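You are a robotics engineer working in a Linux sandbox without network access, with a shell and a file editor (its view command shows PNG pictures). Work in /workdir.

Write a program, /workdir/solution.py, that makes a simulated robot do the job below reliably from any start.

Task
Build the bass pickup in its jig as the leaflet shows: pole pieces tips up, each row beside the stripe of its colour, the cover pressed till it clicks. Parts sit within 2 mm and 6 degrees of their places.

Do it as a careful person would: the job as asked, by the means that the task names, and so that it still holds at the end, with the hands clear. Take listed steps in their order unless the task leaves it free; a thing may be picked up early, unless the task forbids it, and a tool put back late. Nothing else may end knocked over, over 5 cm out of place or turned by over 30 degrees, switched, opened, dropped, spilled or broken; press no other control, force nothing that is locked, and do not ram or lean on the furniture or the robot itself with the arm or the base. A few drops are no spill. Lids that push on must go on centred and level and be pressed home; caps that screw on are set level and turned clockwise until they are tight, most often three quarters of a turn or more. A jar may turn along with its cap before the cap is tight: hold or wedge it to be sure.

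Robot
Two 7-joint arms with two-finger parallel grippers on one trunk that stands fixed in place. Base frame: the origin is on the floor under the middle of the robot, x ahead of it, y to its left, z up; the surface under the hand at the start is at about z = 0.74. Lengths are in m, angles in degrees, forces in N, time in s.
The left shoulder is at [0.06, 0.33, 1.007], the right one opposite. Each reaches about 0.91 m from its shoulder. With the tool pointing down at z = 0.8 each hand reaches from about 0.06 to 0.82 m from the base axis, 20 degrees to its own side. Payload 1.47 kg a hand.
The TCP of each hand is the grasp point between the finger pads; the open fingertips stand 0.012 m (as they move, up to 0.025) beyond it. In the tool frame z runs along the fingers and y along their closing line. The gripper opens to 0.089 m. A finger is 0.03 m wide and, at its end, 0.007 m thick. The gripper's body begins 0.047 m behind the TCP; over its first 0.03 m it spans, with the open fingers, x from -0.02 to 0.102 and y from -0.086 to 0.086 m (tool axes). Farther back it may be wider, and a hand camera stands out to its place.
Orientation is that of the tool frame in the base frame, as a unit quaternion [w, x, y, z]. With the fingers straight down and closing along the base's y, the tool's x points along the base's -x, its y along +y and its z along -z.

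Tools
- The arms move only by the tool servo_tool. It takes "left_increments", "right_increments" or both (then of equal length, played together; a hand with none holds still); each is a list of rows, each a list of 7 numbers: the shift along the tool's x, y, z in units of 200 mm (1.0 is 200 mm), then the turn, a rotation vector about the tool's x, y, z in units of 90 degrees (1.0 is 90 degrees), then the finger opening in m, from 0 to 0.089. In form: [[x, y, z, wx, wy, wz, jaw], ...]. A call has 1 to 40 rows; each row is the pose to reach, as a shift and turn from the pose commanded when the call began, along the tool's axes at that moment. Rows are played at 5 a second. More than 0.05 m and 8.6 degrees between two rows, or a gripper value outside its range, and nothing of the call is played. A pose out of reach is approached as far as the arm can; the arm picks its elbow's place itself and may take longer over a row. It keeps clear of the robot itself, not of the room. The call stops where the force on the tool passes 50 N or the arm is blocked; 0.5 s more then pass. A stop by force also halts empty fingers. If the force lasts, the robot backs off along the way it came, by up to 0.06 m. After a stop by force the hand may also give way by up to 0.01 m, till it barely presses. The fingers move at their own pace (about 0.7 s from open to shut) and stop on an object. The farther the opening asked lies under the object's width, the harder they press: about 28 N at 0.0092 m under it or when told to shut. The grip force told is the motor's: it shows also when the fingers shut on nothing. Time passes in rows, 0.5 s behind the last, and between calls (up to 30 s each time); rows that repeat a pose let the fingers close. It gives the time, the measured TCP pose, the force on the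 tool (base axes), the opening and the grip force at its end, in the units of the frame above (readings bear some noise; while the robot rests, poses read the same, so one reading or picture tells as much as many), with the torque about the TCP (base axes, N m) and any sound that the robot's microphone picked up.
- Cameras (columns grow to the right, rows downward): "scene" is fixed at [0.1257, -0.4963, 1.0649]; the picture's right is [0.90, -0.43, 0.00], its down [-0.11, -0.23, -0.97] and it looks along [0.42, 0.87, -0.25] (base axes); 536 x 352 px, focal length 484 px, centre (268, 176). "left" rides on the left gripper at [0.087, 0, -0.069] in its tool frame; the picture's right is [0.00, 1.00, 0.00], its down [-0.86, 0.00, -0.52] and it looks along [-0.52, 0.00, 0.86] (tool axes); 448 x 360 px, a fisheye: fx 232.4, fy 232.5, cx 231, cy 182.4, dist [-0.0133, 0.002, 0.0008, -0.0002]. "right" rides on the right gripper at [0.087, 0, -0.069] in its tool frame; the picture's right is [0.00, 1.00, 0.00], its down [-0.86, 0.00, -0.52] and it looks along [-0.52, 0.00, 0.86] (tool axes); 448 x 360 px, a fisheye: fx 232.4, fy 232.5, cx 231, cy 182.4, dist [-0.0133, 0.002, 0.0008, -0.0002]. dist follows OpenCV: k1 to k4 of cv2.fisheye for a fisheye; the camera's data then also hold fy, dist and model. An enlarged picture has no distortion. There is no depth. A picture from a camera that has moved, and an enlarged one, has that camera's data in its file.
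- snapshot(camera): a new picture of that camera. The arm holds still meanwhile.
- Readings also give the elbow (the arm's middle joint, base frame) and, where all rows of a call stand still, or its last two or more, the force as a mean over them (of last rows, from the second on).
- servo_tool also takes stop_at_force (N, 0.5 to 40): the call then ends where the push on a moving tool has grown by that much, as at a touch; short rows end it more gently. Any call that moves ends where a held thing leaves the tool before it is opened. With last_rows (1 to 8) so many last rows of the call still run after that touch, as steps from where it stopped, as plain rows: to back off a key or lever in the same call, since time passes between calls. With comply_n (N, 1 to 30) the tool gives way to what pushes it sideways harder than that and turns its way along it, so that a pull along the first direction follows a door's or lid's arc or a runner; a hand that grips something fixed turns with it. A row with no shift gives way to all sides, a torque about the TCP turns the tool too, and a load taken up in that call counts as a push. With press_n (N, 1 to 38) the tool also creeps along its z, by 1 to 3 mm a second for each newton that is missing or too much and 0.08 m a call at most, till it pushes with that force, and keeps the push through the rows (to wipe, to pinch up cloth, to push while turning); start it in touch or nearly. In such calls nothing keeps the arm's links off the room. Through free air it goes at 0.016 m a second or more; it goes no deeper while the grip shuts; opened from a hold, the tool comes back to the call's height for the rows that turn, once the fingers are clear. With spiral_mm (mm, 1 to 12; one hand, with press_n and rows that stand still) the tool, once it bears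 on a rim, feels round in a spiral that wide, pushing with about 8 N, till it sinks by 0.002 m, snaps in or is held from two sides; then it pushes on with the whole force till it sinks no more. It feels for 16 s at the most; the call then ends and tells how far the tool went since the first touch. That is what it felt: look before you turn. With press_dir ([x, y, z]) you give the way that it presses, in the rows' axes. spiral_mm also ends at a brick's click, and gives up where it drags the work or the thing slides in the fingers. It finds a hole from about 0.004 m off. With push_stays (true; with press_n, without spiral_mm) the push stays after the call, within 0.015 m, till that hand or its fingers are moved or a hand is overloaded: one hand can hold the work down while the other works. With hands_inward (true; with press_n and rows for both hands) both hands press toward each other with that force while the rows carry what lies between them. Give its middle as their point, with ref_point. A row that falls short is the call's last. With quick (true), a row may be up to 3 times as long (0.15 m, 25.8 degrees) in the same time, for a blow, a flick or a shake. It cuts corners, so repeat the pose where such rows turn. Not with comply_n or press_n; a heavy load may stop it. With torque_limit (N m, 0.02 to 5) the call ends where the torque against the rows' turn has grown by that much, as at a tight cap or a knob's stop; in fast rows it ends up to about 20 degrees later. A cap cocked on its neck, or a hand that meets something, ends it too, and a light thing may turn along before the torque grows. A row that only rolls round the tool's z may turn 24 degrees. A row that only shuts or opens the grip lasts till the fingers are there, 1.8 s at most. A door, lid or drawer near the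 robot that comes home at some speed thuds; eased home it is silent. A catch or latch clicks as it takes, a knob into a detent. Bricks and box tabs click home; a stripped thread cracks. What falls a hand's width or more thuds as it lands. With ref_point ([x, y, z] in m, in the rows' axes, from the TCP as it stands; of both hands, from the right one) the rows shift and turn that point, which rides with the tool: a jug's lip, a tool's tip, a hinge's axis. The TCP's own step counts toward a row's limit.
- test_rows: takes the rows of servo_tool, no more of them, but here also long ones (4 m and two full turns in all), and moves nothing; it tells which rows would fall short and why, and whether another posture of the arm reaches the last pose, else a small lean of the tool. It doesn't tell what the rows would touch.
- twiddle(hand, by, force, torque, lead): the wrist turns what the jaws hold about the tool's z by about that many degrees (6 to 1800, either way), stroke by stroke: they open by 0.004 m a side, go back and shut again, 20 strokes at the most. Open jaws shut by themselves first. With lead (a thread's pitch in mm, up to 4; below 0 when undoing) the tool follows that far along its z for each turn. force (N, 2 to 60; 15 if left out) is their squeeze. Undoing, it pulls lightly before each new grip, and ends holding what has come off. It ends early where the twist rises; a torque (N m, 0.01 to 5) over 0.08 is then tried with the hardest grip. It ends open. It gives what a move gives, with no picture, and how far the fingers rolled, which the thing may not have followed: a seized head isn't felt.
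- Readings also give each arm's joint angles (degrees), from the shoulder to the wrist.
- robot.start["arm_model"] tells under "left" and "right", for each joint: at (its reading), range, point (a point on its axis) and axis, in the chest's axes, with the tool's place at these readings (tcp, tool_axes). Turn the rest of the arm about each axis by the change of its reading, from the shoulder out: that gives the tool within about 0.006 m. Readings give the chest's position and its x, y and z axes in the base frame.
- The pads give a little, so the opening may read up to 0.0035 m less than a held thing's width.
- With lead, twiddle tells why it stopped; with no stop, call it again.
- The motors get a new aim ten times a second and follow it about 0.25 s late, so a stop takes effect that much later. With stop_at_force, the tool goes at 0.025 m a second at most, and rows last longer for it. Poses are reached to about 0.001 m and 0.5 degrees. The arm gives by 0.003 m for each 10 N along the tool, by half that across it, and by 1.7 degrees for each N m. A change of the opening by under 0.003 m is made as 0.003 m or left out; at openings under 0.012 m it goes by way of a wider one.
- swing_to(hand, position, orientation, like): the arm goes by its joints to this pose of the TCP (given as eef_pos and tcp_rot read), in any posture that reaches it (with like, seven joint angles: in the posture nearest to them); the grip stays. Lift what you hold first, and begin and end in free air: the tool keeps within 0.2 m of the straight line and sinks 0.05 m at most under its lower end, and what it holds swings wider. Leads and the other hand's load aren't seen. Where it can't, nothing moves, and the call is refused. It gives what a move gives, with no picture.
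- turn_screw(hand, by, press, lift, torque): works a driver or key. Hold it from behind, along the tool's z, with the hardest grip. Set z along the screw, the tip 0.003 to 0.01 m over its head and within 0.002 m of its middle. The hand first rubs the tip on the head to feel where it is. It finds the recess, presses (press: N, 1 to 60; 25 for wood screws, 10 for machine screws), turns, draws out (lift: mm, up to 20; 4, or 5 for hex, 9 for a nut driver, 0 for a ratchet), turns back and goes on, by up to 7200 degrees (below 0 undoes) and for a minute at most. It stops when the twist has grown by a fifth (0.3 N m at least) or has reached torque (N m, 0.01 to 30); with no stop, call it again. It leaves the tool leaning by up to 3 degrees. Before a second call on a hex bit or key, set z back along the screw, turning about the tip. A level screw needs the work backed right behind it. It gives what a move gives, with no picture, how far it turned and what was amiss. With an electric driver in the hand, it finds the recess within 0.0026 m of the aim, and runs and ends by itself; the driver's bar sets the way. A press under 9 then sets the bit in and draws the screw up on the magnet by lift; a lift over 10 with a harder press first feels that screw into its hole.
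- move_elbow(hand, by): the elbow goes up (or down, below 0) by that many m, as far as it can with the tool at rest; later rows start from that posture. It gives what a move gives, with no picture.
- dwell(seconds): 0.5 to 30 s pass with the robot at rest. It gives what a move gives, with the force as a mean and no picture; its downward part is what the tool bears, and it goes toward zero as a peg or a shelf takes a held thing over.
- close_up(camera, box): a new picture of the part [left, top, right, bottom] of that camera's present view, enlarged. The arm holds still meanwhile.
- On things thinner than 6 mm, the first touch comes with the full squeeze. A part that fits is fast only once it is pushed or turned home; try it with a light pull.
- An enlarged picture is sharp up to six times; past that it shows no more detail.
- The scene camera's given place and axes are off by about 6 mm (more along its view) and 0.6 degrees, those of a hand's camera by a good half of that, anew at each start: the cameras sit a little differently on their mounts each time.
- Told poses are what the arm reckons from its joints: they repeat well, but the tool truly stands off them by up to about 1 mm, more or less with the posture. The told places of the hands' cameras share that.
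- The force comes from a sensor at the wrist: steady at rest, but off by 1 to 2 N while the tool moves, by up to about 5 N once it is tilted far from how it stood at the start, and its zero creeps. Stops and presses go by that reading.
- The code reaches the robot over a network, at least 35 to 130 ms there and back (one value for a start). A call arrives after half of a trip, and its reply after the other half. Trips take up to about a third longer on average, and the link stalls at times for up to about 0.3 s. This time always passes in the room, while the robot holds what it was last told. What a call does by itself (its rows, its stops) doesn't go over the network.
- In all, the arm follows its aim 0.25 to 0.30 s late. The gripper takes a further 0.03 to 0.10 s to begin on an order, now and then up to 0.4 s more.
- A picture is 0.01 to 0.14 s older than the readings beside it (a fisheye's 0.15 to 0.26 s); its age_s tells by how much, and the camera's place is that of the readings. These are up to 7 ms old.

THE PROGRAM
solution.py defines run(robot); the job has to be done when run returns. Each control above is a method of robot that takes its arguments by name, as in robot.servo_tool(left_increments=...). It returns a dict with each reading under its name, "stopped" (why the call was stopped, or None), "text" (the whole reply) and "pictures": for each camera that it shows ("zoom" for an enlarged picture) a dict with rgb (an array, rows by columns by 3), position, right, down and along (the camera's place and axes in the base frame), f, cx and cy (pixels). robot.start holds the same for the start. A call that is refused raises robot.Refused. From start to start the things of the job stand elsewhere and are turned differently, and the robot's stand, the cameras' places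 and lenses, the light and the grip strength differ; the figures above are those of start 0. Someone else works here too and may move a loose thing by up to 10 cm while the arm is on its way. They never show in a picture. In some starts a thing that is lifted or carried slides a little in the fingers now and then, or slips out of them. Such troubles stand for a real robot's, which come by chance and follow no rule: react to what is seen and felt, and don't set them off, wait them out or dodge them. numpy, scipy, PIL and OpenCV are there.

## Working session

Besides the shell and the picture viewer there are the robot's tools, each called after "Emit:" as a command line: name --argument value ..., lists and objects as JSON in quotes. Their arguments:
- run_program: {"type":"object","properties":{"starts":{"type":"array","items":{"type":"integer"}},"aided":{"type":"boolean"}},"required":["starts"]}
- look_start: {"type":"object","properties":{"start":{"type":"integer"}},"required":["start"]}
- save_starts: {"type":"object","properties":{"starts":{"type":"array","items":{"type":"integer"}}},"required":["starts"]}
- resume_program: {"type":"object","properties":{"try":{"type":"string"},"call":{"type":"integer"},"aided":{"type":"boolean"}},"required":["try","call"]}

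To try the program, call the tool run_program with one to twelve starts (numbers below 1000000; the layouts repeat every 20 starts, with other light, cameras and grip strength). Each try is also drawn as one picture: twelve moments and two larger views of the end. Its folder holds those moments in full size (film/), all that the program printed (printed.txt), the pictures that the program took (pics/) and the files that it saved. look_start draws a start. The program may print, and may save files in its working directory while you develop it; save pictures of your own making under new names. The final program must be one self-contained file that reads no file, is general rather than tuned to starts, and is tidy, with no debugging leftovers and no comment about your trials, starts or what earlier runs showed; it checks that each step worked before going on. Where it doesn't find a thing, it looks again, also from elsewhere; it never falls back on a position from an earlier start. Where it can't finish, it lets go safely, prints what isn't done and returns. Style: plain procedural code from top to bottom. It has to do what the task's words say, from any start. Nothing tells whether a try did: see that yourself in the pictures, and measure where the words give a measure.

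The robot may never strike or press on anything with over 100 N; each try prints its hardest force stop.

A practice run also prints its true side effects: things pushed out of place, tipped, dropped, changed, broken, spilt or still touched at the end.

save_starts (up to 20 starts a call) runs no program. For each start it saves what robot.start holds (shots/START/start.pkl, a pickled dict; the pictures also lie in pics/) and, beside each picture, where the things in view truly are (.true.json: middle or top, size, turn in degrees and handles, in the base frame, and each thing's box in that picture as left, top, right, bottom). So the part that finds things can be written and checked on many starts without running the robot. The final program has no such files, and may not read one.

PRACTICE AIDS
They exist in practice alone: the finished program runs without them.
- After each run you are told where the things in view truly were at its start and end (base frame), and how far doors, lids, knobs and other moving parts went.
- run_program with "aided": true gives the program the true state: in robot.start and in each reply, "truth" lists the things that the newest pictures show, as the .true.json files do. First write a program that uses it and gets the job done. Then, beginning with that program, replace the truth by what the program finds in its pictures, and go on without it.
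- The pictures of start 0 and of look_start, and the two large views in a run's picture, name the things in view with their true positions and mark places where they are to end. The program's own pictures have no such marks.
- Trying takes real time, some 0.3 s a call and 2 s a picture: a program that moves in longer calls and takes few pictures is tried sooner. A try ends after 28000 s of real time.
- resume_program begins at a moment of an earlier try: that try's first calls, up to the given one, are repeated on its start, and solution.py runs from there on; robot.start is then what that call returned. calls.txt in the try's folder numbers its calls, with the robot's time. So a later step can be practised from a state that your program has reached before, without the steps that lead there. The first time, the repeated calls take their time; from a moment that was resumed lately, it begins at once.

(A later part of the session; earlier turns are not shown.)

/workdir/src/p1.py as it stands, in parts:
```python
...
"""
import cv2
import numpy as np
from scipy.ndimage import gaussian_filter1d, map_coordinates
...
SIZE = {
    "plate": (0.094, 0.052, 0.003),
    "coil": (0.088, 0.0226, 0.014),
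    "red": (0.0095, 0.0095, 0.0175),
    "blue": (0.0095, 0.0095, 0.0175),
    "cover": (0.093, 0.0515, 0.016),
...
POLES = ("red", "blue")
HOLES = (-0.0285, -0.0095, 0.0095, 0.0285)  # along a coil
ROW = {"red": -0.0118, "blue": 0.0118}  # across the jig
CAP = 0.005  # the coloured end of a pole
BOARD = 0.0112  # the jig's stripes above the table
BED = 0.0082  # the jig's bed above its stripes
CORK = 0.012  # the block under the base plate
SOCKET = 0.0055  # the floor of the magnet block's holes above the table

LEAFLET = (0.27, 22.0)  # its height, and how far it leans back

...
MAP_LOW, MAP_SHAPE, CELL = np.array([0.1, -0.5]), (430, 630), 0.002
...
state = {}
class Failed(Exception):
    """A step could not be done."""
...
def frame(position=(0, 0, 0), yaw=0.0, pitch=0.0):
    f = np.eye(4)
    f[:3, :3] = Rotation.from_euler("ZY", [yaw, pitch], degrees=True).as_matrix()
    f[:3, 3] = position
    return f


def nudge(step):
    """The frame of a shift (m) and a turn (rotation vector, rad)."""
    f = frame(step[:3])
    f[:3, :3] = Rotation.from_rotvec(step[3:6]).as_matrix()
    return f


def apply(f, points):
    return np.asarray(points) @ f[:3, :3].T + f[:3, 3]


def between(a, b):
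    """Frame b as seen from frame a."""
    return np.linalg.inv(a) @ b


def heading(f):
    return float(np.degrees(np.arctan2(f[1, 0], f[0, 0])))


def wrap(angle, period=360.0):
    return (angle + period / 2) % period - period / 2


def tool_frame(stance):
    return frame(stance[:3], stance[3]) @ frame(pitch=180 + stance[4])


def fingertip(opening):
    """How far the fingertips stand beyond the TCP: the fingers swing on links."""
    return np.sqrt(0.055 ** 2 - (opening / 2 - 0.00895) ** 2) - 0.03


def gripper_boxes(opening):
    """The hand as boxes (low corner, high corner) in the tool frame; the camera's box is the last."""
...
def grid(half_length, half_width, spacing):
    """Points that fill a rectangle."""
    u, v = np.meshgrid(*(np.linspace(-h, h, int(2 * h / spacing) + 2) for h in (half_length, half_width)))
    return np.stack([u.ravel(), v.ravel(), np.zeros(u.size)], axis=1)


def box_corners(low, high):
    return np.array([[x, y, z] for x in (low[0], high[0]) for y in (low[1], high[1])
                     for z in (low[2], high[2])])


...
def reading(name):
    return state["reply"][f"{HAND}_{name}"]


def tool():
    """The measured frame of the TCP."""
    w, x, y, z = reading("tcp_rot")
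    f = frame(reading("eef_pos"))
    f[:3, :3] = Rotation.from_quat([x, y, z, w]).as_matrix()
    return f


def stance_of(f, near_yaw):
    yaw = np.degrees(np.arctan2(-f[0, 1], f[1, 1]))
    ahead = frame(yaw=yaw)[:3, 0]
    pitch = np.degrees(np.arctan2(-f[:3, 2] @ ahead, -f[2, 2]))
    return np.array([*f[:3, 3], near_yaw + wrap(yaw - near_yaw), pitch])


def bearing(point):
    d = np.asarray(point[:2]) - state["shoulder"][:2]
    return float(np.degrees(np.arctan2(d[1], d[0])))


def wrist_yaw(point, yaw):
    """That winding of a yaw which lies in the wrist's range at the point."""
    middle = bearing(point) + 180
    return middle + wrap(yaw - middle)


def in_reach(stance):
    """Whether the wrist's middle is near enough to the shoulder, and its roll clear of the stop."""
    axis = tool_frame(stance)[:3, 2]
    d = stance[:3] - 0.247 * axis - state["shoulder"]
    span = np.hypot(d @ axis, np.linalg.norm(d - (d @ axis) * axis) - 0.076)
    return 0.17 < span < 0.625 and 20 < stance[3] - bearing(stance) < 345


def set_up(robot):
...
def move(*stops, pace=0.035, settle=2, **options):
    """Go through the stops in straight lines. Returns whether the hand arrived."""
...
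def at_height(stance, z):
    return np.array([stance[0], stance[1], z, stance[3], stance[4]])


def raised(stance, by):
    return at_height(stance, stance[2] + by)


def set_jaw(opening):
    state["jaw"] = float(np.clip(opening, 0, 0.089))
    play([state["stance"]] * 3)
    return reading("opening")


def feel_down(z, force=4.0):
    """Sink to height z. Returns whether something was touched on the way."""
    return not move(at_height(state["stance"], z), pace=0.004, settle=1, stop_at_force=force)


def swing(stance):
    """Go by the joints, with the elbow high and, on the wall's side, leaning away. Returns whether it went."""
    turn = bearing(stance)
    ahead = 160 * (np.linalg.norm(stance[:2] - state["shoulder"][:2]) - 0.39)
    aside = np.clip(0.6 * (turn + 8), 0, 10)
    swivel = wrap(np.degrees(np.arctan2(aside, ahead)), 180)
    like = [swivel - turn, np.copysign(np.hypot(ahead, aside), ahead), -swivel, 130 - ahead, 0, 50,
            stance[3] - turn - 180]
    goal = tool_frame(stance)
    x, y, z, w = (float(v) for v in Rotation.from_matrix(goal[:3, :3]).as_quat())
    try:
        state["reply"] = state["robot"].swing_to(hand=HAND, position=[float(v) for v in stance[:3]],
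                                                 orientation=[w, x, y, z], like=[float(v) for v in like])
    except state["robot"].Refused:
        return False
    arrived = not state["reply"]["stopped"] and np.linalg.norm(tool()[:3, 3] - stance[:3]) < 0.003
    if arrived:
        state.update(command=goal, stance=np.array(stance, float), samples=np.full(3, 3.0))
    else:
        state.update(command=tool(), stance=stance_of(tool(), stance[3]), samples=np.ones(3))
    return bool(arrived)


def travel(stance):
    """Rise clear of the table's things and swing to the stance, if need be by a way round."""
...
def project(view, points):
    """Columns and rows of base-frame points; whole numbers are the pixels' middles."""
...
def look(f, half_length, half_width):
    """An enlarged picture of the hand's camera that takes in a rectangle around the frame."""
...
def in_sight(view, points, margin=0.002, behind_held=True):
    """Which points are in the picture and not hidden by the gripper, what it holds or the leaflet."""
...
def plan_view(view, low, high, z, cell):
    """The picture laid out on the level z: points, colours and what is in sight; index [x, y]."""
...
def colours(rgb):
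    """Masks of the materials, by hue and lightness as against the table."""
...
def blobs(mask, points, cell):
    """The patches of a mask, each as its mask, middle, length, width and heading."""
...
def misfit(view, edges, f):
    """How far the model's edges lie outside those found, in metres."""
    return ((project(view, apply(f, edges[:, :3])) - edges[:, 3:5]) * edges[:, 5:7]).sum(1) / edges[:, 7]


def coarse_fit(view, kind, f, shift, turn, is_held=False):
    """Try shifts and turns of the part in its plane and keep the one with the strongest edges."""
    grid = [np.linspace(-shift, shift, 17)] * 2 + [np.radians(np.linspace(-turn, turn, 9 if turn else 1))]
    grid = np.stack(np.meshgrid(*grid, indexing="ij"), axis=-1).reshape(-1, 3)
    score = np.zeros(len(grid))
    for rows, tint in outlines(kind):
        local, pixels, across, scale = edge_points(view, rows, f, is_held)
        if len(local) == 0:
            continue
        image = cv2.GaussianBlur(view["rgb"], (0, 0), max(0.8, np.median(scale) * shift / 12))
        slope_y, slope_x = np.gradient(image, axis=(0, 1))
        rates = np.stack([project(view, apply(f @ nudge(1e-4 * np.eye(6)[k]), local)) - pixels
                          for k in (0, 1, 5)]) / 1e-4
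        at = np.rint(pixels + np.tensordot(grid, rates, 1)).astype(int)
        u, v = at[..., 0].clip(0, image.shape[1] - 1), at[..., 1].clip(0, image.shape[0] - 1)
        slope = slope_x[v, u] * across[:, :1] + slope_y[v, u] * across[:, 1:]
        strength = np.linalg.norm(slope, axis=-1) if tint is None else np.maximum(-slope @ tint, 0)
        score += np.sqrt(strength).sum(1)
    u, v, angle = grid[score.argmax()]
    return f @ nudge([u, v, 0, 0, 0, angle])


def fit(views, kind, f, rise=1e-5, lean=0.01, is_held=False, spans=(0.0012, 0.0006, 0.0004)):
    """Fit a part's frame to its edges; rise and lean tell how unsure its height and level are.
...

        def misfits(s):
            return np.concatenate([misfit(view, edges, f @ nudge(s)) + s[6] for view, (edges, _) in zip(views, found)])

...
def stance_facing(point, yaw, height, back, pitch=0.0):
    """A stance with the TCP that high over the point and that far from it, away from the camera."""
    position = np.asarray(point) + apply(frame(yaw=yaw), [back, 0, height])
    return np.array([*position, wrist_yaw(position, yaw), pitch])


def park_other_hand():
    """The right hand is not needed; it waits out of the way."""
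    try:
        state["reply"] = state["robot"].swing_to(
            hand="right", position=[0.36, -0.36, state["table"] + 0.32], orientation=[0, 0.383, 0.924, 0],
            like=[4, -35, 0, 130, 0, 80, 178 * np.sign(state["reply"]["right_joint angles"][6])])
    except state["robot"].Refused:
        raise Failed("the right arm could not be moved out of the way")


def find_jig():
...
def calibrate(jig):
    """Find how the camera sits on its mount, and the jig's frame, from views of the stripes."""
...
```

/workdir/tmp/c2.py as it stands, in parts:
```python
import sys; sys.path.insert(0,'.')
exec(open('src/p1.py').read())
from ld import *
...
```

```bash
cd /workdir && python - <<'EOF'
s=open('src/p1.py').read()
s=s.replace('''like=[4, -35, 0, 130, 0, 80, 178 * np.sign(state["reply"]["right_joint angles"][6])])''','''like=[0, -35, 0, 130, 0, 80, -140])''')
s=s.replace('''SOCKET = 0.0055  # the floor of the magnet block's holes above the table

''','''SOCKET = 0.0055  # the floor of the magnet block's holes above the table
''')
open('src/p1.py','w').write(s)
EOF
cat > src/p2.py <<'EOF'


# ------------------------------------------------------ what is on the table

def map_points(mask, z):
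    cells = np.argwhere(mask)
    return np.column_stack([MAP_LOW + CELL * cells, np.full(len(cells), z)])


def chart(view, middle, half):
    """Enter in the map where the view shows bare table, wood and white paper."""
    first, last = (np.clip(((middle[:2] + h - MAP_LOW) / CELL).astype(int), 0, MAP_SHAPE) for h in (-half, half))
    for name, height in (("table", 0), ("white", 0), ("wood", BOARD)):
        _, rgb, seen = plan_view(view, MAP_LOW + first * CELL, MAP_LOW + (last - 0.5) * CELL,
                                 state["table"] + height, CELL)
        state["map"][name][first[0]:last[0], first[1]:last[1]][seen] = colours(rgb)[name][seen]


def tidied(mask, operation, size):
    return cv2.morphologyEx(mask.astype(np.uint8), operation, np.ones((size, size))) > 0


def chart_room():
    """The tall things, from the map: the wall along the table's left edge, and the leaning leaflet."""
    bare = tidied(state["map"]["table"], cv2.MORPH_OPEN, 5)
    edge = int(np.percentile([np.flatnonzero(row)[-1] for row in bare if row.any()], 75))
    wall = frame([state["jig"][0, 3], MAP_LOW[1] + CELL * (edge + 2), state["table"] + 0.17], 90, 90)
    state["room"] = apply(wall, grid(0.17, 0.4, 0.007))
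    white = tidied(state["map"]["white"][:, :edge - 5], cv2.MORPH_CLOSE, 5)
    _, labels, stats, _ = cv2.connectedComponentsWithStats(white.astype(np.uint8))
    areas = stats[1:, cv2.CC_STAT_AREA] * CELL ** 2
    if len(areas) == 0 or areas.max() < 0.015:
        return
    paper = labels == areas.argmax() + 1
    front = map_points(paper & (paper.cumsum(axis=0) == 1), state["table"])
    on_line, base = np.zeros(len(front), bool), None
    for yaw in range(-35, 36):
        depth = front @ frame(yaw=yaw)[:3, 0]
        votes = abs(depth[:, None] - depth) < 0.003
        if votes.sum(1).max() > on_line.sum():
            on_line = votes[votes.sum(1).argmax()]
            base = frame(front[on_line].mean(0), yaw)
    ends = np.sort(apply(np.linalg.inv(base), front[on_line])[:, 1])[[0, -1]]
    half = np.array([LEAFLET[0] / 2, (ends[1] - ends[0]) / 2 + 0.012, 0.004])
    face = base @ frame([-0.004, ends.mean(), 0], pitch=LEAFLET[1] - 90) @ frame([half[0], 0, 0])
    state["leaflet"] = face, half
    state["room"] = np.vstack([state["room"], apply(face, grid(half[0], half[1], 0.007))])


def on_jig(point):
    return bool((abs(apply(np.linalg.inv(state["jig"]), point)[:2]) < (0.06, 0.05)).all())


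def lies(f):
    return f[2, 2] < 0.7


def lying_frame(middle, yaw):
    """The frame of a pole that lies on the table with its coloured end toward the yaw."""
    return frame([*middle[:2], state["table"] + SIZE["red"][0] / 2], yaw, 90) @ frame([0, 0, SIZE["red"][2] / 2])


def fit_lying(view, kind, cap):
    """Lay a pole so that its end and its body cover the most of their colours. Returns frame and share."""
    radius, length = SIZE[kind][0] / 2, SIZE[kind][2]
    turn, depth = (a.ravel() for a in np.meshgrid(np.arange(0, 6.2, np.pi / 10), np.arange(0.0005, length, 0.001)))
    normals = np.column_stack([np.cos(turn), np.sin(turn), 0 * turn])
    skin, end = normals * radius - np.outer(depth, [0, 0, 1]), grid(0.0033, 0.0033, 0.0009)
    skin, normals = np.vstack([skin, end]), np.vstack([normals * 1.5, np.tile([0, 0, 1.1], (len(end), 1))])
    masks = colours(cv2.GaussianBlur(view["rgb"], (0, 0), 0.8))
    cap_seen, steel_seen = (cv2.GaussianBlur(masks[name].astype(np.float32), (0, 0), 1.5) for name in (kind, "steel"))

    def share(pose):
        f = lying_frame(pose[:2] - 0.006 * frame(yaw=pose[2])[:2, 0], pose[2])
        to_eye = view["camera"][:3, 3] - f[:3, 3]
        weights = np.maximum(normals @ f[:3, :3].T @ to_eye, 0)
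        at = project(view, apply(f, skin)).T[::-1]
        hits = np.where(skin[:, 2] > -CAP, *(map_coordinates(m, at, order=1) for m in (cap_seen, steel_seen)))
        return hits @ weights / weights.sum(), f

    eye = view["camera"][:3, 3]
    cap = eye + (cap - eye) * (eye[2] - state["table"] - 0.007) / (eye[2] - cap[2])
    pose = max((np.array([*cap[:2], yaw]) for yaw in range(0, 360, 10)), key=lambda p: share(p)[0])
    for step in (1, 1, 0.5, 0.5, 0.25):
        steps = [np.array(s) * step - (0.001 * step, 0.001 * step, 6 * step) for s in
                 np.array(list(np.ndindex(3, 3, 3))) * (0.001, 0.001, 6)]
        pose = max((pose + s for s in steps), key=lambda p: share(p)[0])
    return share(pose)[::-1]


def spot_poles(view, middle, half):
    found, cell = [], 0.0007
    points, rgb, seen = plan_view(view, middle[:2] - half, middle[:2] + half, state["table"] + 0.016, cell)
    masks, eye = colours(rgb), view["camera"][:3, 3]
    for kind in POLES:
        for patch, centre, length, width, _ in blobs(masks[kind] & seen, points, cell):
            cap = np.array([*centre, state["table"] + 0.016])
            if length > 0.018 or width < 0.004 or on_jig(cap) or not seen[tidied(patch, cv2.MORPH_DILATE, 5)].all():
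                continue
            distance = np.linalg.norm(points[..., :2] - centre, axis=-1)
            in_block = masks["wood"][(distance > 0.009) & (distance < 0.013)].mean() > 0.6
            top = state["table"] + SIZE[kind][2] + SOCKET * in_block
            f = frame(eye + (cap - eye) * (eye[2] - top) / (eye[2] - cap[2]))
            f, share = fit([view], kind, coarse_fit(view, kind, f, 0.004, 0), spans=(0.001, 0.0006))
            if share < 0.9:
                f, share = max((f, share), fit_lying(view, kind, cap), key=lambda result: result[1])
            if share > 0.5:
                found.append(dict(kind=kind, frame=f, share=share))
    return found


def spot_slabs(view, middle, half):
    found, cell = [], 0.0012
    for kind, stand in (("plate", CORK), ("coil", 0), ("cover", 0)):
        z = state["table"] + stand + SIZE[kind][2]
        points, rgb, seen = plan_view(view, middle[:2] - half, middle[:2] + half, z, cell)
        mask = tidied(colours(rgb)[kind] & seen, cv2.MORPH_OPEN, 3)
        for _, centre, length, width, angle in blobs(mask, points, cell):
            if not (-0.012 < length - SIZE[kind][0] < 0.02 and -0.008 < width - SIZE[kind][1] < 0.018) \
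                    or on_jig([*centre, z]):
                continue
            eye, results = view["camera"][:3, 3], []
            for top in {z, z - stand}:
                f = frame(eye + ((*centre, z) - eye) * (eye[2] - top) / (eye[2] - z), angle)
                results.append(fit([view], kind, coarse_fit(view, kind, f, 0.008, 6), rise=0.001,
                                   spans=(0.0015, 0.001, 0.0006)))
            f, share = max(results, key=lambda result: result[1])
            if share > 0.45:
                found.append(dict(kind=kind, frame=f, share=share))
    return found


def wholly_seen(view, thing, middle, half):
    length, width, height = SIZE[thing["kind"]]
    corners = apply(thing["frame"], box_corners((-length / 2, -width / 2, -height), (length / 2, width / 2, 0)))
    return bool((abs(corners - middle)[:, :2] < half - 0.004).all() and in_sight(view, corners, 0.006).all())


def take_stock(view, middle, half):
    """Bring the list of loose parts up to date with what the view shows around the middle."""
    def same(a, b):
        gap = np.linalg.norm(a["frame"][:2, 3] - b["frame"][:2, 3])
        return a["kind"] == b["kind"] and gap < (0.012 if a["kind"] in POLES else 0.02)

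    found = spot_slabs(view, middle, half) + spot_poles(view, middle, half)
    state["things"] = found + [thing for thing in state["things"] if not any(same(thing, new) for new in found)
                               and not wholly_seen(view, thing, middle, half)]
    return found


def survey(yaw=90):
    """Look over the whole table around the jig and list the loose parts."""
    x, y = state["jig"][:2, 3]
    tiles = []
    for aside in (0.27, 0.08, -0.11, -0.3):
        middle = np.array([x - 0.02, y + aside, state["table"]])
        stance = free_stance(stance_facing(middle, yaw, 0.24, 0.0, 8) - (0.02, max(aside - 0.17, 0), 0, 0, 0))
        if travel(stance):
            tiles += [(look(frame(middle + (dx, 0, 0)), 0.17, 0.17), middle + (dx, 0, 0)) for dx in (-0.11, 0.11)]
    for view, middle in tiles:
        chart(view, middle, 0.2)
    if state["leaflet"] is None and tiles:
        chart_room()
    state["things"] = []
    for view, middle in tiles:
        state["things"] += [thing for thing in spot_slabs(view, middle, 0.19) + spot_poles(view, middle, 0.19)]
    things, state["things"] = sorted(state["things"], key=lambda thing: -thing["share"]), []
    for thing in things:
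        if not any(np.linalg.norm(thing["frame"][:2, 3] - other["frame"][:2, 3]) < 0.014 for other in state["things"]):
            state["things"].append(thing)


# --------------------------------------------------------- keeping clear

def obstacles(point, but=None, radius=0.17):
    """Points on the tops of what stands near the point, and on the wall and the leaflet."""
    low = [map_points(tidied(state["map"]["wood"], cv2.MORPH_OPEN, 3), state["table"] + BOARD),
           apply(state["jig"] @ frame([0, 0, BED + 0.003 + 0.018 * bool(state["built"])]), grid(0.054, 0.032, 0.004))]
    for thing in state["things"]:
        if thing is not but:
            length, width, height = SIZE[thing["kind"]]
            for depth in (0, height / 2, height):
                low.append(apply(thing["frame"], grid(length / 2, width / 2, 0.004) - (0, 0, depth)))
    low = np.vstack(low)
    return np.vstack([points[np.linalg.norm(points[:, :2] - point[:2], axis=1) < reach]
                      for points, reach in ((low, radius - 0.08), (state["room"], radius))])


def clearance(stance, opening, points):
    """The least gap between the hand and the points; below 0 where one lies inside it."""
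    local, gap = apply(np.linalg.inv(tool_frame(stance)), points), 0.05
    for low, high in gripper_boxes(opening):
        outside = np.maximum(low - local, local - high)
        outside = outside[outside.max(axis=1, initial=-1) < gap]
        gap = (np.linalg.norm(np.maximum(outside, 0), axis=1) + np.minimum(outside.max(axis=1), 0)).min(initial=gap)
    return float(gap)


def free_stance(stance, gap=0.02):
    """The stance, drawn toward the middle of the work till it is in reach and clear of the tall things."""
    stance, middle = np.array(stance, float), state["jig"][:2, 3] - (0.1, 0.02)
    for _ in range(40):
        stance[3] = bearing(stance) + np.clip(stance[3] - bearing(stance), 21, 344)
        if in_reach(stance) and clearance(stance, state["jaw"], state["room"]) > gap:
            break
        stance[:2] += 0.006 * (middle - stance[:2]) / max(np.linalg.norm(middle - stance[:2]), 0.006)
    return stance
EOF
cat > src/t1.py <<'EOF'

def run(robot):
    set_up(robot)
    park_other_hand()
    calibrate(find_jig())
    jig, c = state['jig'], state['correction']
    print('jig', jig[:3, 3] * 1000, heading(jig), 'corr', c[:3, 3] * 1000, Rotation.from_matrix(c[:3, :3]).as_rotvec(degrees=True))
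    survey()
    for t in state['things']:
        print(t['kind'], t['frame'][:3, 3], round(heading(t['frame'])), round(t['share'], 2), lies(t['frame']))
    print('wall', state['room'][0], 'leaflet', state['leaflet'] and (state['leaflet'][0][:3, 3], heading(state['leaflet'][0]), state['leaflet'][1]))
EOF
cat > src/dbg.py <<'EOF'


# ======== development hooks
import pickle, time, sys
_views = []
_log = []
VERBOSE = globals().get('VERBOSE', False)
def print(*a):
    _log.append(f"[{state['reply']['time']:.0f}s v{len(_views)} c{_count[0]}] " + ' '.join(str(x) for x in a))
_as_view = as_view
def as_view(picture):
    v = _as_view(picture)
    f = sys._getframe(1); names = []
    while f and len(names) < 6:
        names.append(f.f_code.co_name); f = f.f_back
    _views.append(dict({k: x for k, x in v.items() if k != 'rgb'}, gain=state.get('gain', 1), caller=names, table=state['table'], jig=state.get('jig'), time=state['reply']['time'],
                       built=dict(state['built']), leaflet=state['leaflet'], call=_count[0]))
    v['n'] = len(_views) - 1
    return v
_count = [0]
class _Robot:
    def __init__(self, robot):
        self.robot, self.start, self.Refused = robot, robot.start, robot.Refused
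    def __getattr__(self, name):
        def call(**k):
            try:
                r = getattr(self.robot, name)(**k)
            except self.Refused as e:
                print('   REFUSED', name, {a: np.round(b, 3) for a, b in k.items() if a in ('position', 'like')}, e)
                raise
            _count[0] += 1
            if name != 'close_up':
                sound = [l for l in r['text'].split('\n') if 'sound' in l.lower() or 'heard' in l.lower()]
                if sound or VERBOSE or (r['stopped'] and ('stop_at_force' not in k or 'blocked' in r['stopped'] or 'left the' in r['stopped'])):
                    print('   ', name, r['left_eef_pos'], 'stopped:', r['stopped'], 'J', r['left_joint angles'], 'F', r['left_wrist_force'], sound)
            return r
        return call
_run = run
def run(robot):
    t0 = time.time()
    np.set_printoptions(precision=4, suppress=True, linewidth=200)
    try:
        _run(_Robot(robot))
    finally:
        pickle.dump(_views, open('views.pkl', 'wb'))
        pickle.dump({k: v for k, v in state.items() if k not in ('robot', 'reply', 'lens')}, open('state.pkl', 'wb'))
        print('real', round(time.time() - t0), 'views', len(_views))
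        open('log.txt', 'w').write('\n'.join(_log) + '\n')
EOF
cat src/p1.py src/p2.py src/t1.py src/dbg.py > solution.py; python -c "import ast;ast.parse(open('solution.py').read())"; python -m pyflakes solution.py 2>&1 | head
```

```text
python3.13: No module named pyflakes
```

Emit:
run_program --starts '[1]'

```text
start 1: the program ran to its end; ended at 31 s after 28 calls; force stops 0; side effects: none; picture: runs/012_start1/film.png
truly, at the start (base frame, m): brass base plate middle [0.538, 0.349, 0.757], turned -117.0 degrees; pickup coil middle [0.682, 0.183, 0.747], turned -57.0 degrees; pickup coil middle [0.423, 0.189, 0.747], turned -155.0 degrees; red-tipped pole piece middle [0.446, 0.121, 0.749], turned 42.0 degrees; blue-tipped pole piece middle [0.59, 0.024, 0.749], turned 47.0 degrees; blue-tipped pole piece middle [0.452, -0.036, 0.745], turned -92.0 degrees; red-tipped pole piece middle [0.567, -0.016, 0.749], turned 21.0 degrees; blue-tipped pole piece middle [0.603, 0.084, 0.749], turned -84.0 degrees; red-tipped pole piece middle [0.525, 0.028, 0.754], turned -90.0 degrees; red-tipped pole piece middle [0.63, 0.044, 0.749], turned 103.0 degrees; blue-tipped pole piece middle [0.529, -0.099, 0.749], turned 168.0 degrees; eight-hole pickup cover middle [0.656, -0.041, 0.748], turned -72.0 degrees; magnet block middle [0.507, 0.012, 0.745], turned -90.0 degrees; white power lead middle [0.466, -0.21, 0.742]; white power plug middle [0.577, -0.186, 0.745], turned 90.0 degrees; white power plug middle [0.577, -0.234, 0.745], turned 90.0 degrees
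truly, at the end (base frame, m): brass base plate middle [0.538, 0.349, 0.757], turned -117.0 degrees; pickup coil middle [0.682, 0.183, 0.747], turned -57.0 degrees; pickup coil middle [0.423, 0.189, 0.747], turned -155.0 degrees; red-tipped pole piece middle [0.446, 0.121, 0.749], turned 42.0 degrees; blue-tipped pole piece middle [0.59, 0.024, 0.749], turned 47.0 degrees; blue-tipped pole piece middle [0.452, -0.036, 0.745], turned -92.0 degrees; red-tipped pole piece middle [0.567, -0.016, 0.749], turned 21.0 degrees; blue-tipped pole piece middle [0.603, 0.084, 0.749], turned -84.0 degrees; red-tipped pole piece middle [0.525, 0.028, 0.754], turned -90.0 degrees; red-tipped pole piece middle [0.63, 0.044, 0.749], turned 103.0 degrees; blue-tipped pole piece middle [0.529, -0.099, 0.749], turned 168.0 degrees; eight-hole pickup cover middle [0.656, -0.041, 0.748], turned -72.0 degrees; white power plug middle [0.577, -0.186, 0.745], turned 90.0 degrees; white power plug middle [0.577, -0.234, 0.745], turned 90.0 degrees; white power lead middle [0.466, -0.21, 0.742]; magnet block middle [0.507, 0.012, 0.745], turned -90.0 degrees
```

```bash
cd /workdir && cat runs/012_start1/log.txt | cut -c1-420
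```

```text
[23s v7 c15] jig [577.9724 170.4287 750.8317] -89.84096450914573 corr [-1.6237 -3.6175  5.9525] [-0.1685 -0.0979 -0.1221]
[30s v15 c28] plate [0.5377 0.3497 0.7542] 64 1.0 False
[30s v15 c28] red [0.5231 0.0245 0.7626] 0 1.0 False
[30s v15 c28] red [ 0.5657 -0.019   0.7571] 0 1.0 False
[30s v15 c28] blue [0.5878 0.0213 0.7571] 0 1.0 False
[30s v15 c28] red [0.6288 0.043  0.7571] 0 1.0 False
[30s v15 c28] blue [0.6011 0.0808 0.7571] 0 0.9 False
[30s v15 c28] cover [ 0.6551 -0.041   0.7538] 108 0.86 False
[30s v15 c28] coil [0.6815 0.1845 0.7519] 123 0.8 False
[30s v15 c28] blue [ 0.5268 -0.1016  0.7571] 0 0.7 False
[30s v15 c28] coil [0.423  0.1903 0.7525] 25 0.65 False
[30s v15 c28] red [ 0.7061 -0.2447  0.7444] -45 0.61 True
[30s v15 c28] red [0.4463 0.1219 0.7571] 0 0.6 False
[30s v15 c28] blue [ 0.4416 -0.039   0.7444] -178 0.53 True
[30s v15 c28] wall [0.978  0.49   1.0796] leaflet (array([0.7942, 0.1729, 0.8648]), -4.0, array([0.135 , 0.2225, 0.004 ]))
[30s v15 c28] real 45 views 15
```

```bash
cd /workdir && python - <<'EOF'
s=open('src/p1.py').read()
def rep(a,b):
    global s
    assert s.count(a)==1,(a,s.count(a))
    s=s.replace(a,b)
rep('BOARD = 0.0112','BOARD = 0.0122')
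rep('BED = 0.0082','BED = 0.007')
a=s.index('def coarse_fit('); b=s.index('    score = np.zeros(len(grid))')
s=s[:a]+'''def coarse_fit(view, kind, f, shift, turn, is_held=False):
    """Try shifts and turns of the part, on the table or between the pads, and keep the strongest edges."""
    axes = (0, 2, 4) if is_held else (0, 1, 5)
    steps = [np.linspace(-shift, shift, 17)] * 2 + [np.radians(np.linspace(-turn, turn, 9 if turn else 1))]
    steps = np.stack(np.meshgrid(*steps, indexing="ij"), axis=-1).reshape(-1, 3)
'''+s[b:]
rep('score = np.zeros(len(grid))','score = np.zeros(len(steps))')
rep('for k in (0, 1, 5)]) / 1e-4','for k in axes]) / 1e-4')
rep('np.tensordot(grid, rates, 1)','np.tensordot(steps, rates, 1)')
rep('''    u, v, angle = grid[score.argmax()]
    return f @ nudge([u, v, 0, 0, 0, angle])''','''    return f @ nudge(steps[score.argmax()] @ np.eye(6)[list(axes)])''')
rep('''def swing(stance):''','''def press(top, opening=0.0, force=3.0, give=0.004):
    """Bring the fingertips down on a level top. Returns how far above it they stopped."""
    state["jaw"] = opening
    level = top[2, 3] + fingertip(opening)
    stance = np.array([*top[:2, 3], level, 90 + wrap(heading(top) - 90, 180), 0])
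    above = raised(stance, give + 0.006)
    move(at_height(state["stance"], max(above[2], state["stance"][2])), above, settle=3)
    feel_down(level - give - force * 0.0003, force)
    height = tool()[2, 3] - level
    move(above, settle=0)
    return float(height)


def swing(stance):''')
a=s.index('    def misfits(s):\n        f = jig @')
s=s[:a]+'''    def placed(s):
        return jig @ nudge([*s[6:9], 0, 0, s[9]])

    def misfits(s, level):
        errors = [misfit(dict(view, camera=view["told"] @ nudge(s)), edges, placed(s)) + s[10]
                  for view, edges in guesses]
        felt = [] if level is None else np.full(200, placed(s)[2, 3] - level)
        return np.concatenate(errors + [s[:3] * 0.15, s[3:6] * 0.06, felt]) * 1000

    s = least_squares(misfits, np.zeros(11), x_scale=0.001, args=(None,)).x
    level = placed(s)[2, 3] + press(placed(s) @ frame([0, 0, BED]), give=0.006)
    dbg('calib z', placed(s)[2, 3] * 1000, 'felt', level * 1000)
    s = least_squares(misfits, s, x_scale=0.001, args=(level,)).x
    if np.median(abs(misfits(s, level))) > 0.4:
        raise Failed("the views of the jig do not agree")
    state.update(correction=nudge(s), jig=placed(s), table=level - BOARD)
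    dbg('jig', state['jig'][:3, 3] * 1000, round(heading(state['jig']), 2), 'corr', s[:3] * 1000, np.degrees(s[3:6]), 'med', np.median(abs(misfits(s, level))).round(3), len(guesses))
'''
open('src/p1.py','w').write(s)
s=open('src/p2.py').read()
rep('''            in_block = masks["wood"][(distance > 0.009) & (distance < 0.013)].mean() > 0.6
''','''            if (masks["table"] | masks["wood"])[(distance > 0.009) & (distance < 0.02)].mean() < 0.4:
                continue
            in_block = masks["wood"][(distance > 0.009) & (distance < 0.013)].mean() > 0.6
''')
rep('''            if share > 0.5:
                found.append''','''            if share > 0.4:
                found.append''')
open('src/p2.py','w').write(s)
EOF
cat > src/p3.py <<'EOF'


# ------------------------------------------------------------- taking a part

def grasps(thing):
    """The ways to take a part, the best first. From a grip that is not square it has to be set down again."""
    kind, f = thing["kind"], thing["frame"]
    along, depths = f[:3, 0], (GRIP[kind],)
    if lies(f):
        along, turns, offsets, pitches = -f[:3, 2], (0, 180), (-0.008, 0.009, 0.0255), (0,)
    elif kind in POLES:
        turns, offsets, pitches, depths = range(0, 360, 15), (0,), (0, 15, -15, 30), (GRIP[kind], 0.004)
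    else:
        turns, pitches = (0, 180), (0, 12, -12, 24, -24)
        offsets = (0, 0.01, -0.01, 0.022, -0.022, 0.032, -0.032)
    points, ways = obstacles(f[:3, 3], thing), []
    for turn, offset, pitch, depth, gap in product(turns, offsets, pitches, depths, (0.004, 0.002)):
        tip = f[:3, 3] + offset * along
        tip[2] = max(tip[2] - depth, state["table"] + 0.001 + 0.016 * abs(np.sin(np.radians(pitch))))
        stance = np.array([*tip, wrist_yaw(tip, np.degrees(np.arctan2(along[1], along[0])) + turn), pitch])
        stance[:3] -= tool_frame(stance)[:3, 2] * fingertip(SIZE[kind][1])
        square = pitch == 0 and (turn == 0 and offset < 0 if lies(f) else abs(offset) < 0.011)
        cost = (0.003 * (not square) + 0.00004 * abs(pitch) + 0.02 * abs(offset) + 0.3 * (0.004 - gap)
                + 0.4 * (GRIP[kind] - depth) + 0.000002 * abs(stance[3] - 90))
        if in_reach(raised(stance, 0.04)) and (lies(f) or tip[2] < f[2, 3] - 0.0015):
            ways.append(dict(stance=stance, opening=SIZE[kind][1] + 2 * gap, square=square, cost=cost))
    best = []
    for way in sorted(ways, key=lambda way: way["cost"]):
        if best and best[0]["merit"] > 0.005 - way["cost"]:
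            break
        way["gap"] = clearance(way["stance"], way["opening"], points)
        way["merit"] = min(way["gap"], 0.005) - way["cost"]
        best = sorted(best + [way], key=lambda way: -way["merit"])
    return [way for way in best if way["gap"] > -0.001]


def holding():
    """Whether the fingers still stand as wide as the part."""
    if state["held"] and abs(reading("opening") - SIZE[state["held"][0]][1] + 0.001) > 0.004:
        dbg('LOST', state['held'][0], reading('opening'))
        state["held"] = None
    return state["held"] is not None


def let_go(rise=0.025):
    state["held"], width = None, reading("opening")
    set_jaw(max(width + 0.007, 0.0155))
    move(raised(state["stance"], rise), settle=0)


def viewpoint(f, yaw):
    return free_stance(stance_facing(f[:3, 3], yaw, 0.085, 0.035))


def pick(thing, way):
    """Look at the part from above, look again from close by, and take it. Returns the way taken, or None."""
    kind, place = thing["kind"], thing["frame"][:3, 3]
    if abs(state["jaw"] - way["opening"]) > 0.003:
        set_jaw(way["opening"])
    if not travel(viewpoint(thing["frame"], way["stance"][3])):
        return None
    half = 0.06 if kind in POLES else 0.085
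    first = look(frame(place), half, half)
    chart(first, place, half)
    state["things"] = [other for other in state["things"] if other is not thing]
    near = [(np.linalg.norm(other["frame"][:2, 3] - place[:2]), other)
            for other in take_stock(first, place, half) if other["kind"] == kind]
    distance, thing = min(near, key=lambda pair: pair[0], default=(1, None))
    dbg('first look', kind, place, 'moved', round(distance, 4), thing and (thing['frame'][:3, 3], round(thing['share'], 2), lies(thing['frame'])))
    ways = grasps(thing) if distance < 0.03 else []
    if not ways:
        return None
    way, over = ways[0], state["stance"]
    dbg('way', way)
    state["jaw"], f = way["opening"], thing["frame"]
    if abs(way["stance"][3] - over[3]) > 45:
        over = viewpoint(f, way["stance"][3])
        if not travel(over):
            return None
    rise = max(f[2, 3] + 0.012, state["table"] + 0.03) + fingertip(way["opening"]) - way["stance"][2]
    if not move(raised(way["stance"], rise), settle=3):
        return None
    second = look(f, *(np.array(SIZE[kind][:2]) / 2 + 0.014))
    if lies(f):
        share = fit_lying(second, kind, apply(f, [0, 0, -CAP / 2]))[1]
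    else:
        f, share = fit([first, second], kind, f, rise=0.004, spans=(0.003, 0.0015, 0.0008, 0.0005))
    dbg('second look', (f[:3, 3] - thing['frame'][:3, 3]) * 1000, 'height', (f[2, 3] - state['table']) * 1000, 'share', round(share, 2))
    if share < 0.5:
        move(over, settle=0)
        return None
    stance = stance_of(f @ between(thing["frame"], tool_frame(way["stance"])), way["stance"][3])
    thing["frame"] = f
    move(raised(stance, rise - 0.006), settle=0)
    if not feel_down(stance[2]) or tool()[2, 3] < stance[2] + 0.0012:
        if not lies(f):
            f = frame(f[:3, 3], stance[3])
        state["held"] = kind, between(tool_frame(state["stance"]), f)
        set_jaw(SIZE[kind][1] - 0.01)
        dbg('gripped', reading('opening'), reading('finger_force'), 'dz', (tool()[2, 3] - stance[2]) * 1000)
    if holding():
        state["things"] = [other for other in state["things"] if other is not thing]
    else:
        set_jaw(way["opening"])
    move(raised(stance, rise), over, settle=0)
    return way if holding() else None


def free_spots(kind):
    """Places on the bare table with room for the part and the fingers, the handiest first."""
    room = cv2.distanceTransform(tidied(state["map"]["table"], cv2.MORPH_CLOSE, 2).astype(np.uint8), cv2.DIST_L2, 5)
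    spots = map_points(room * CELL > np.hypot(*SIZE[kind][:2]) / 2 + 0.016, state["table"])[::7]
    for thing in state["things"]:
        apart = (SIZE[kind][0] + SIZE[thing["kind"]][0]) / 2 + 0.02
        spots = spots[np.linalg.norm(spots[:, :2] - thing["frame"][:2, 3], axis=1) > apart]
    spots = spots[np.argsort(np.linalg.norm(spots[:, :2] - state["jig"][:2, 3] + (0.04, 0), axis=1))]
    while len(spots):
        yield spots[0]
        spots = spots[np.linalg.norm(spots - spots[0], axis=1) > 0.02]


def set_aside(stand_up=False):
    """Set the held part down on a free spot; a lying pole can be tipped onto its foot on the way."""
    kind, grip = state["held"]
    pitch = 70 if stand_up else stance_of(np.linalg.inv(grip), 0)[4] if abs(grip[2, 2]) > 0.7 else 0
    length, width, height = SIZE[kind]
    body = apply(tool_frame([0, 0, 0, 0, pitch]) @ grip,
                 box_corners((-length / 2, -width / 2, -height), (length / 2, width / 2, 0)))
    foot = np.array([*body[:, :2].mean(0), body[:, 2].min()])
    for spot, roll in product(free_spots(kind), (180, 150, 210) if stand_up else (110, 180, 60, 240)):
        yaw = bearing(spot) + roll
        stance = np.array([*spot - apply(frame(yaw=yaw), foot), yaw, pitch])
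        again = np.array([*spot + (0, 0, 0.06), yaw, 0])
        if not (in_reach(stance) and in_reach(again)) or clearance(again, 0.06, state["room"]) < 0.02 \
                or clearance(stance, width + 0.008, obstacles(spot, radius=0.25)) < 0.006:
            continue
        if not travel(raised(again, 0.05)) or not holding():
            break
        move(raised(stance, 0.07), raised(stance, 0.008), settle=0)
        feel_down(stance[2] - 0.006, 3)
        dbg('set aside', kind, spot, stance, 'dz', (tool()[2, 3] - stance[2]) * 1000)
        if holding() and tool()[2, 3] > stance[2] + 0.005:
            move(raised(stance, 0.07), raised(again, 0.05), settle=0)
            continue
        let_go(0.07)
        move(raised(again, 0.05), settle=0)
        state["things"].append(dict(kind=kind, frame=frame(spot + (0, 0, height), yaw)))
        return
    if holding():
        raise Failed(f"no free spot was found for the {kind} part")


def fetch(kind):
    """End with a part of that kind held squarely."""
    searches = 0
    for _ in range(12):
        choices = [(way, thing) for thing in state["things"] if thing["kind"] == kind for way in grasps(thing)[:1]]
        if not choices:
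            if searches == 3:
                break
            survey((90, 130, 50)[searches])
            searches += 1
            continue
        way, thing = max(choices, key=lambda choice: choice[0]["merit"] - 0.005 * lies(choice[1]["frame"]))
        way = pick(thing, way)
        if way is None:
            continue
        lying = abs(state["held"][1][2, 2]) < 0.7
        if way["square"] and not lying:
            return
        set_aside(stand_up=lying and way["square"])
    raise Failed(f"no {kind} part could be found and taken")


# ------------------------------------------------------------ putting it in

def measure_held(felt):
    """See how the part sits between the fingers. Returns whether it could be made out."""
    kind, grip = state["held"]
    f = tool() @ grip
    view = look(f @ frame([0, 0, -SIZE[kind][2] / 2]), *(np.array(SIZE[kind][:2]) / 2 + 0.012))
    pole = kind in POLES
    f, share = fit([view], kind, f, rise=1e-5 if pole or felt else 0.001, lean=0.01 if pole else 1, is_held=True,
                   spans=(0.002, 0.0012, 0.0006, 0.0004))
    change = between(tool() @ grip, f)
    dbg('held', kind, 'change', change[:3, 3] * 1000, Rotation.from_matrix(change[:3, :3]).as_rotvec(degrees=True), 'share', round(share, 2))
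    if share > 0.4:
        state["held"] = kind, between(tool(), f)
    return share > 0.4


def put_in(seat, lip, engaged):
    """Lower the held part into its seat and let go.

    A part that misses comes to rest at the lip's height over its seat; under the engaged height it is in.
    """
    kind, seat = state["held"][0], seat @ frame(yaw=180 * (abs(wrap(heading(seat) - 90)) > 90))

    def aim(height):
        return raised(stance_of(seat @ np.linalg.inv(state["held"][1]), 90), height)

    if not travel(aim(lip + 0.04)) or not holding():
        return False
    for attempt in range(6):
        move(aim(lip + 0.008), settle=3)
        if not holding() or not measure_held(attempt > 0):
            return False
        move(aim(lip + 0.002), settle=1)
        touched = feel_down(aim(-0.002)[2])
        if not holding():
            return False
        left = tool()[2, 3] - aim(0)[2]
        dbg('down', kind, attempt, 'touched', touched, 'left', round(left * 1000, 2), 'xy', (tool()[:2, 3] - aim(0)[:2]) * 1000, 'F', reading('wrist_force'))
        if left < engaged:
            let_go()
            return True
        if abs(left - lip) < 0.003:
            state["held"] = kind, state["held"][1] @ frame([0, 0, lip - left])
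    return False


def inspect(kind, seat):
    """Look at the jig from above. Returns the frame of the part if it is seen at its seat, else None."""
    move(stance_facing(state["jig"][:3, 3], 90 + wrap(heading(seat) - 90, 180), 0.085, 0.04), settle=3)
    view = look(state["jig"] @ frame([0, 0, 0.02]), 0.06, 0.05)
    f, share = fit([view], kind, seat, rise=1e-5 if kind in POLES else 0.002, lean=0.01 if kind in POLES else 2,
                   spans=(0.002, 0.0012, 0.0006, 0.0004))
    off = between(seat, f)
    dbg('inspect', kind, off[:3, 3] * 1000, Rotation.from_matrix(off[:3, :3]).as_rotvec(degrees=True), 'share', round(share, 2))
    return frame(f[:3, 3], heading(f)) if share > 0.4 else None


def install(kind, seat, lip, engaged):
    for _ in range(4):
        fetch(kind)
        if put_in(seat, lip, engaged):
            return
        if holding():
            set_aside()
    raise Failed(f"the {kind} part would not go in")


def build():
    built = state["built"]
    seat = state["jig"] @ frame([0, 0, BED + SIZE["plate"][2]])
    install("plate", seat, 0.002, 0.001)
    dbg('plate felt', press(seat) * 1000)
    built["plate"] = inspect("plate", seat)
    for colour in POLES:
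        seat = built["plate"] @ frame([0, ROW[colour], SIZE["coil"][2]])
        install("coil", seat, 0.008, 0.006)
        dbg('coil felt', press(seat, force=4) * 1000, press(seat, force=15) * 1000)
        built[colour] = inspect("coil", seat)
    for colour, u in product(POLES, HOLES):
        seat = built[colour] @ frame([u, 0, SIZE[colour][2] - SIZE["coil"][2]])
        install(colour, seat, 0.014, 0.009)
        dbg('pole felt', press(seat, force=4) * 1000, press(seat, force=15) * 1000)
        inspect(colour, seat)
    seat = built["plate"] @ frame([0, 0, SIZE["cover"][2]])
    install("cover", seat, 0.014, 0.003)
    dbg('cover felt', press(seat, 0.037, force=4) * 1000, press(seat, 0.037, force=35) * 1000, press(seat, 0.037, force=4) * 1000)
    inspect("cover", seat)


def run(robot):
    set_up(robot)
    try:
        park_other_hand()
        calibrate(find_jig())
        survey()
        dbg('things', '; '.join(f"{t['kind']} {t['frame'][:3, 3]} {t['share']:.2f}{' LIES' * int(lies(t['frame']))}" for t in state['things']))
        build()
    except Failed as reason:
        print(f"Not done: {reason}.")
    move(at_height(state["stance"], state["table"] + 0.2))
EOF
python - <<'EOF'
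s=open('/workdir/src/p1.py').read()
s=s.replace('import cv2\n','from itertools import product\n\nimport cv2\n',1)
s=s.replace('LEAFLET = (','GRIP = {"plate": 0.006, "coil": 0.0045, "red": 0.007, "blue": 0.007, "cover": 0.009}  # fingertips under the top\nLEAFLET = (',1)
open('/workdir/src/p1.py','w').write(s)
EOF
echo 'dbg = print' >> src/dbg.py
cat > build.sh <<'EOF'
#!/bin/bash
# build.sh [final]
cd /workdir
if [ "$1" = final ]; then cat src/p1.py src/p2.py src/p3.py | grep -v '^ *dbg(' > solution.py
else (cat src/p1.py src/p2.py src/p3.py $1; cat src/dbg.py) > solution.py; fi
python -c "import ast;ast.parse(open('solution.py').read())"
EOF
chmod +x build.sh; ./build.sh
```

```text
(no output)
```

Emit:
run_program --starts '[3]'

```text
start 3: the program ran to its end; ended at 182 s after 161 calls; force stops 0; side effects: none; picture: runs/013_start3/film.png
truly, at the start (base frame, m): brass base plate middle [0.619, 0.348, 0.757], turned -119.0 degrees; pickup coil middle [0.415, 0.409, 0.747], turned -119.0 degrees; pickup coil middle [0.452, 0.158, 0.747], turned 20.0 degrees; red-tipped pole piece middle [0.446, 0.104, 0.749], turned -7.0 degrees; blue-tipped pole piece middle [0.48, 0.015, 0.754], turned -90.0 degrees; blue-tipped pole piece middle [0.579, -0.097, 0.749], turned 152.0 degrees; red-tipped pole piece middle [0.417, 0.021, 0.749], turned 1.0 degrees; blue-tipped pole piece middle [0.516, 0.045, 0.754], turned -90.0 degrees; red-tipped pole piece middle [0.406, 0.057, 0.749], turned -48.0 degrees; red-tipped pole piece middle [0.567, -0.045, 0.749], turned -27.0 degrees; blue-tipped pole piece middle [0.43, -0.131, 0.749], turned -167.0 degrees; eight-hole pickup cover middle [0.648, -0.007, 0.748], turned -60.0 degrees; magnet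 block middle [0.498, 0.0, 0.745], turned -90.0 degrees; white power lead middle [0.466, -0.21, 0.742]; white power plug middle [0.577, -0.186, 0.745], turned 90.0 degrees; white power plug middle [0.577, -0.234, 0.745], turned 90.0 degrees
truly, at the end (base frame, m): brass base plate middle [0.494, 0.273, 0.745], turned -84.0 degrees; pickup coil middle [0.415, 0.409, 0.747], turned -119.0 degrees; pickup coil middle [0.452, 0.158, 0.747], turned 20.0 degrees; red-tipped pole piece middle [0.446, 0.104, 0.749], turned -7.0 degrees; blue-tipped pole piece middle [0.48, 0.015, 0.754], turned -90.0 degrees; blue-tipped pole piece middle [0.579, -0.097, 0.749], turned 152.0 degrees; red-tipped pole piece middle [0.417, 0.021, 0.749], turned 1.0 degrees; blue-tipped pole piece middle [0.516, 0.045, 0.754], turned -90.0 degrees; red-tipped pole piece middle [0.406, 0.057, 0.749], turned -48.0 degrees; red-tipped pole piece middle [0.567, -0.045, 0.749], turned -27.0 degrees; blue-tipped pole piece middle [0.43, -0.131, 0.749], turned -167.0 degrees; eight-hole pickup cover middle [0.648, -0.007, 0.748], turned -60.0 degrees; white power plug middle [0.577, -0.186, 0.745], turned 90.0 degrees; white power lead middle [0.466, -0.21, 0.742]; white power plug middle [0.577, -0.234, 0.745], turned 90.0 degrees; magnet block middle [0.498, 0.0, 0.745], turned -90.0 degrees
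```

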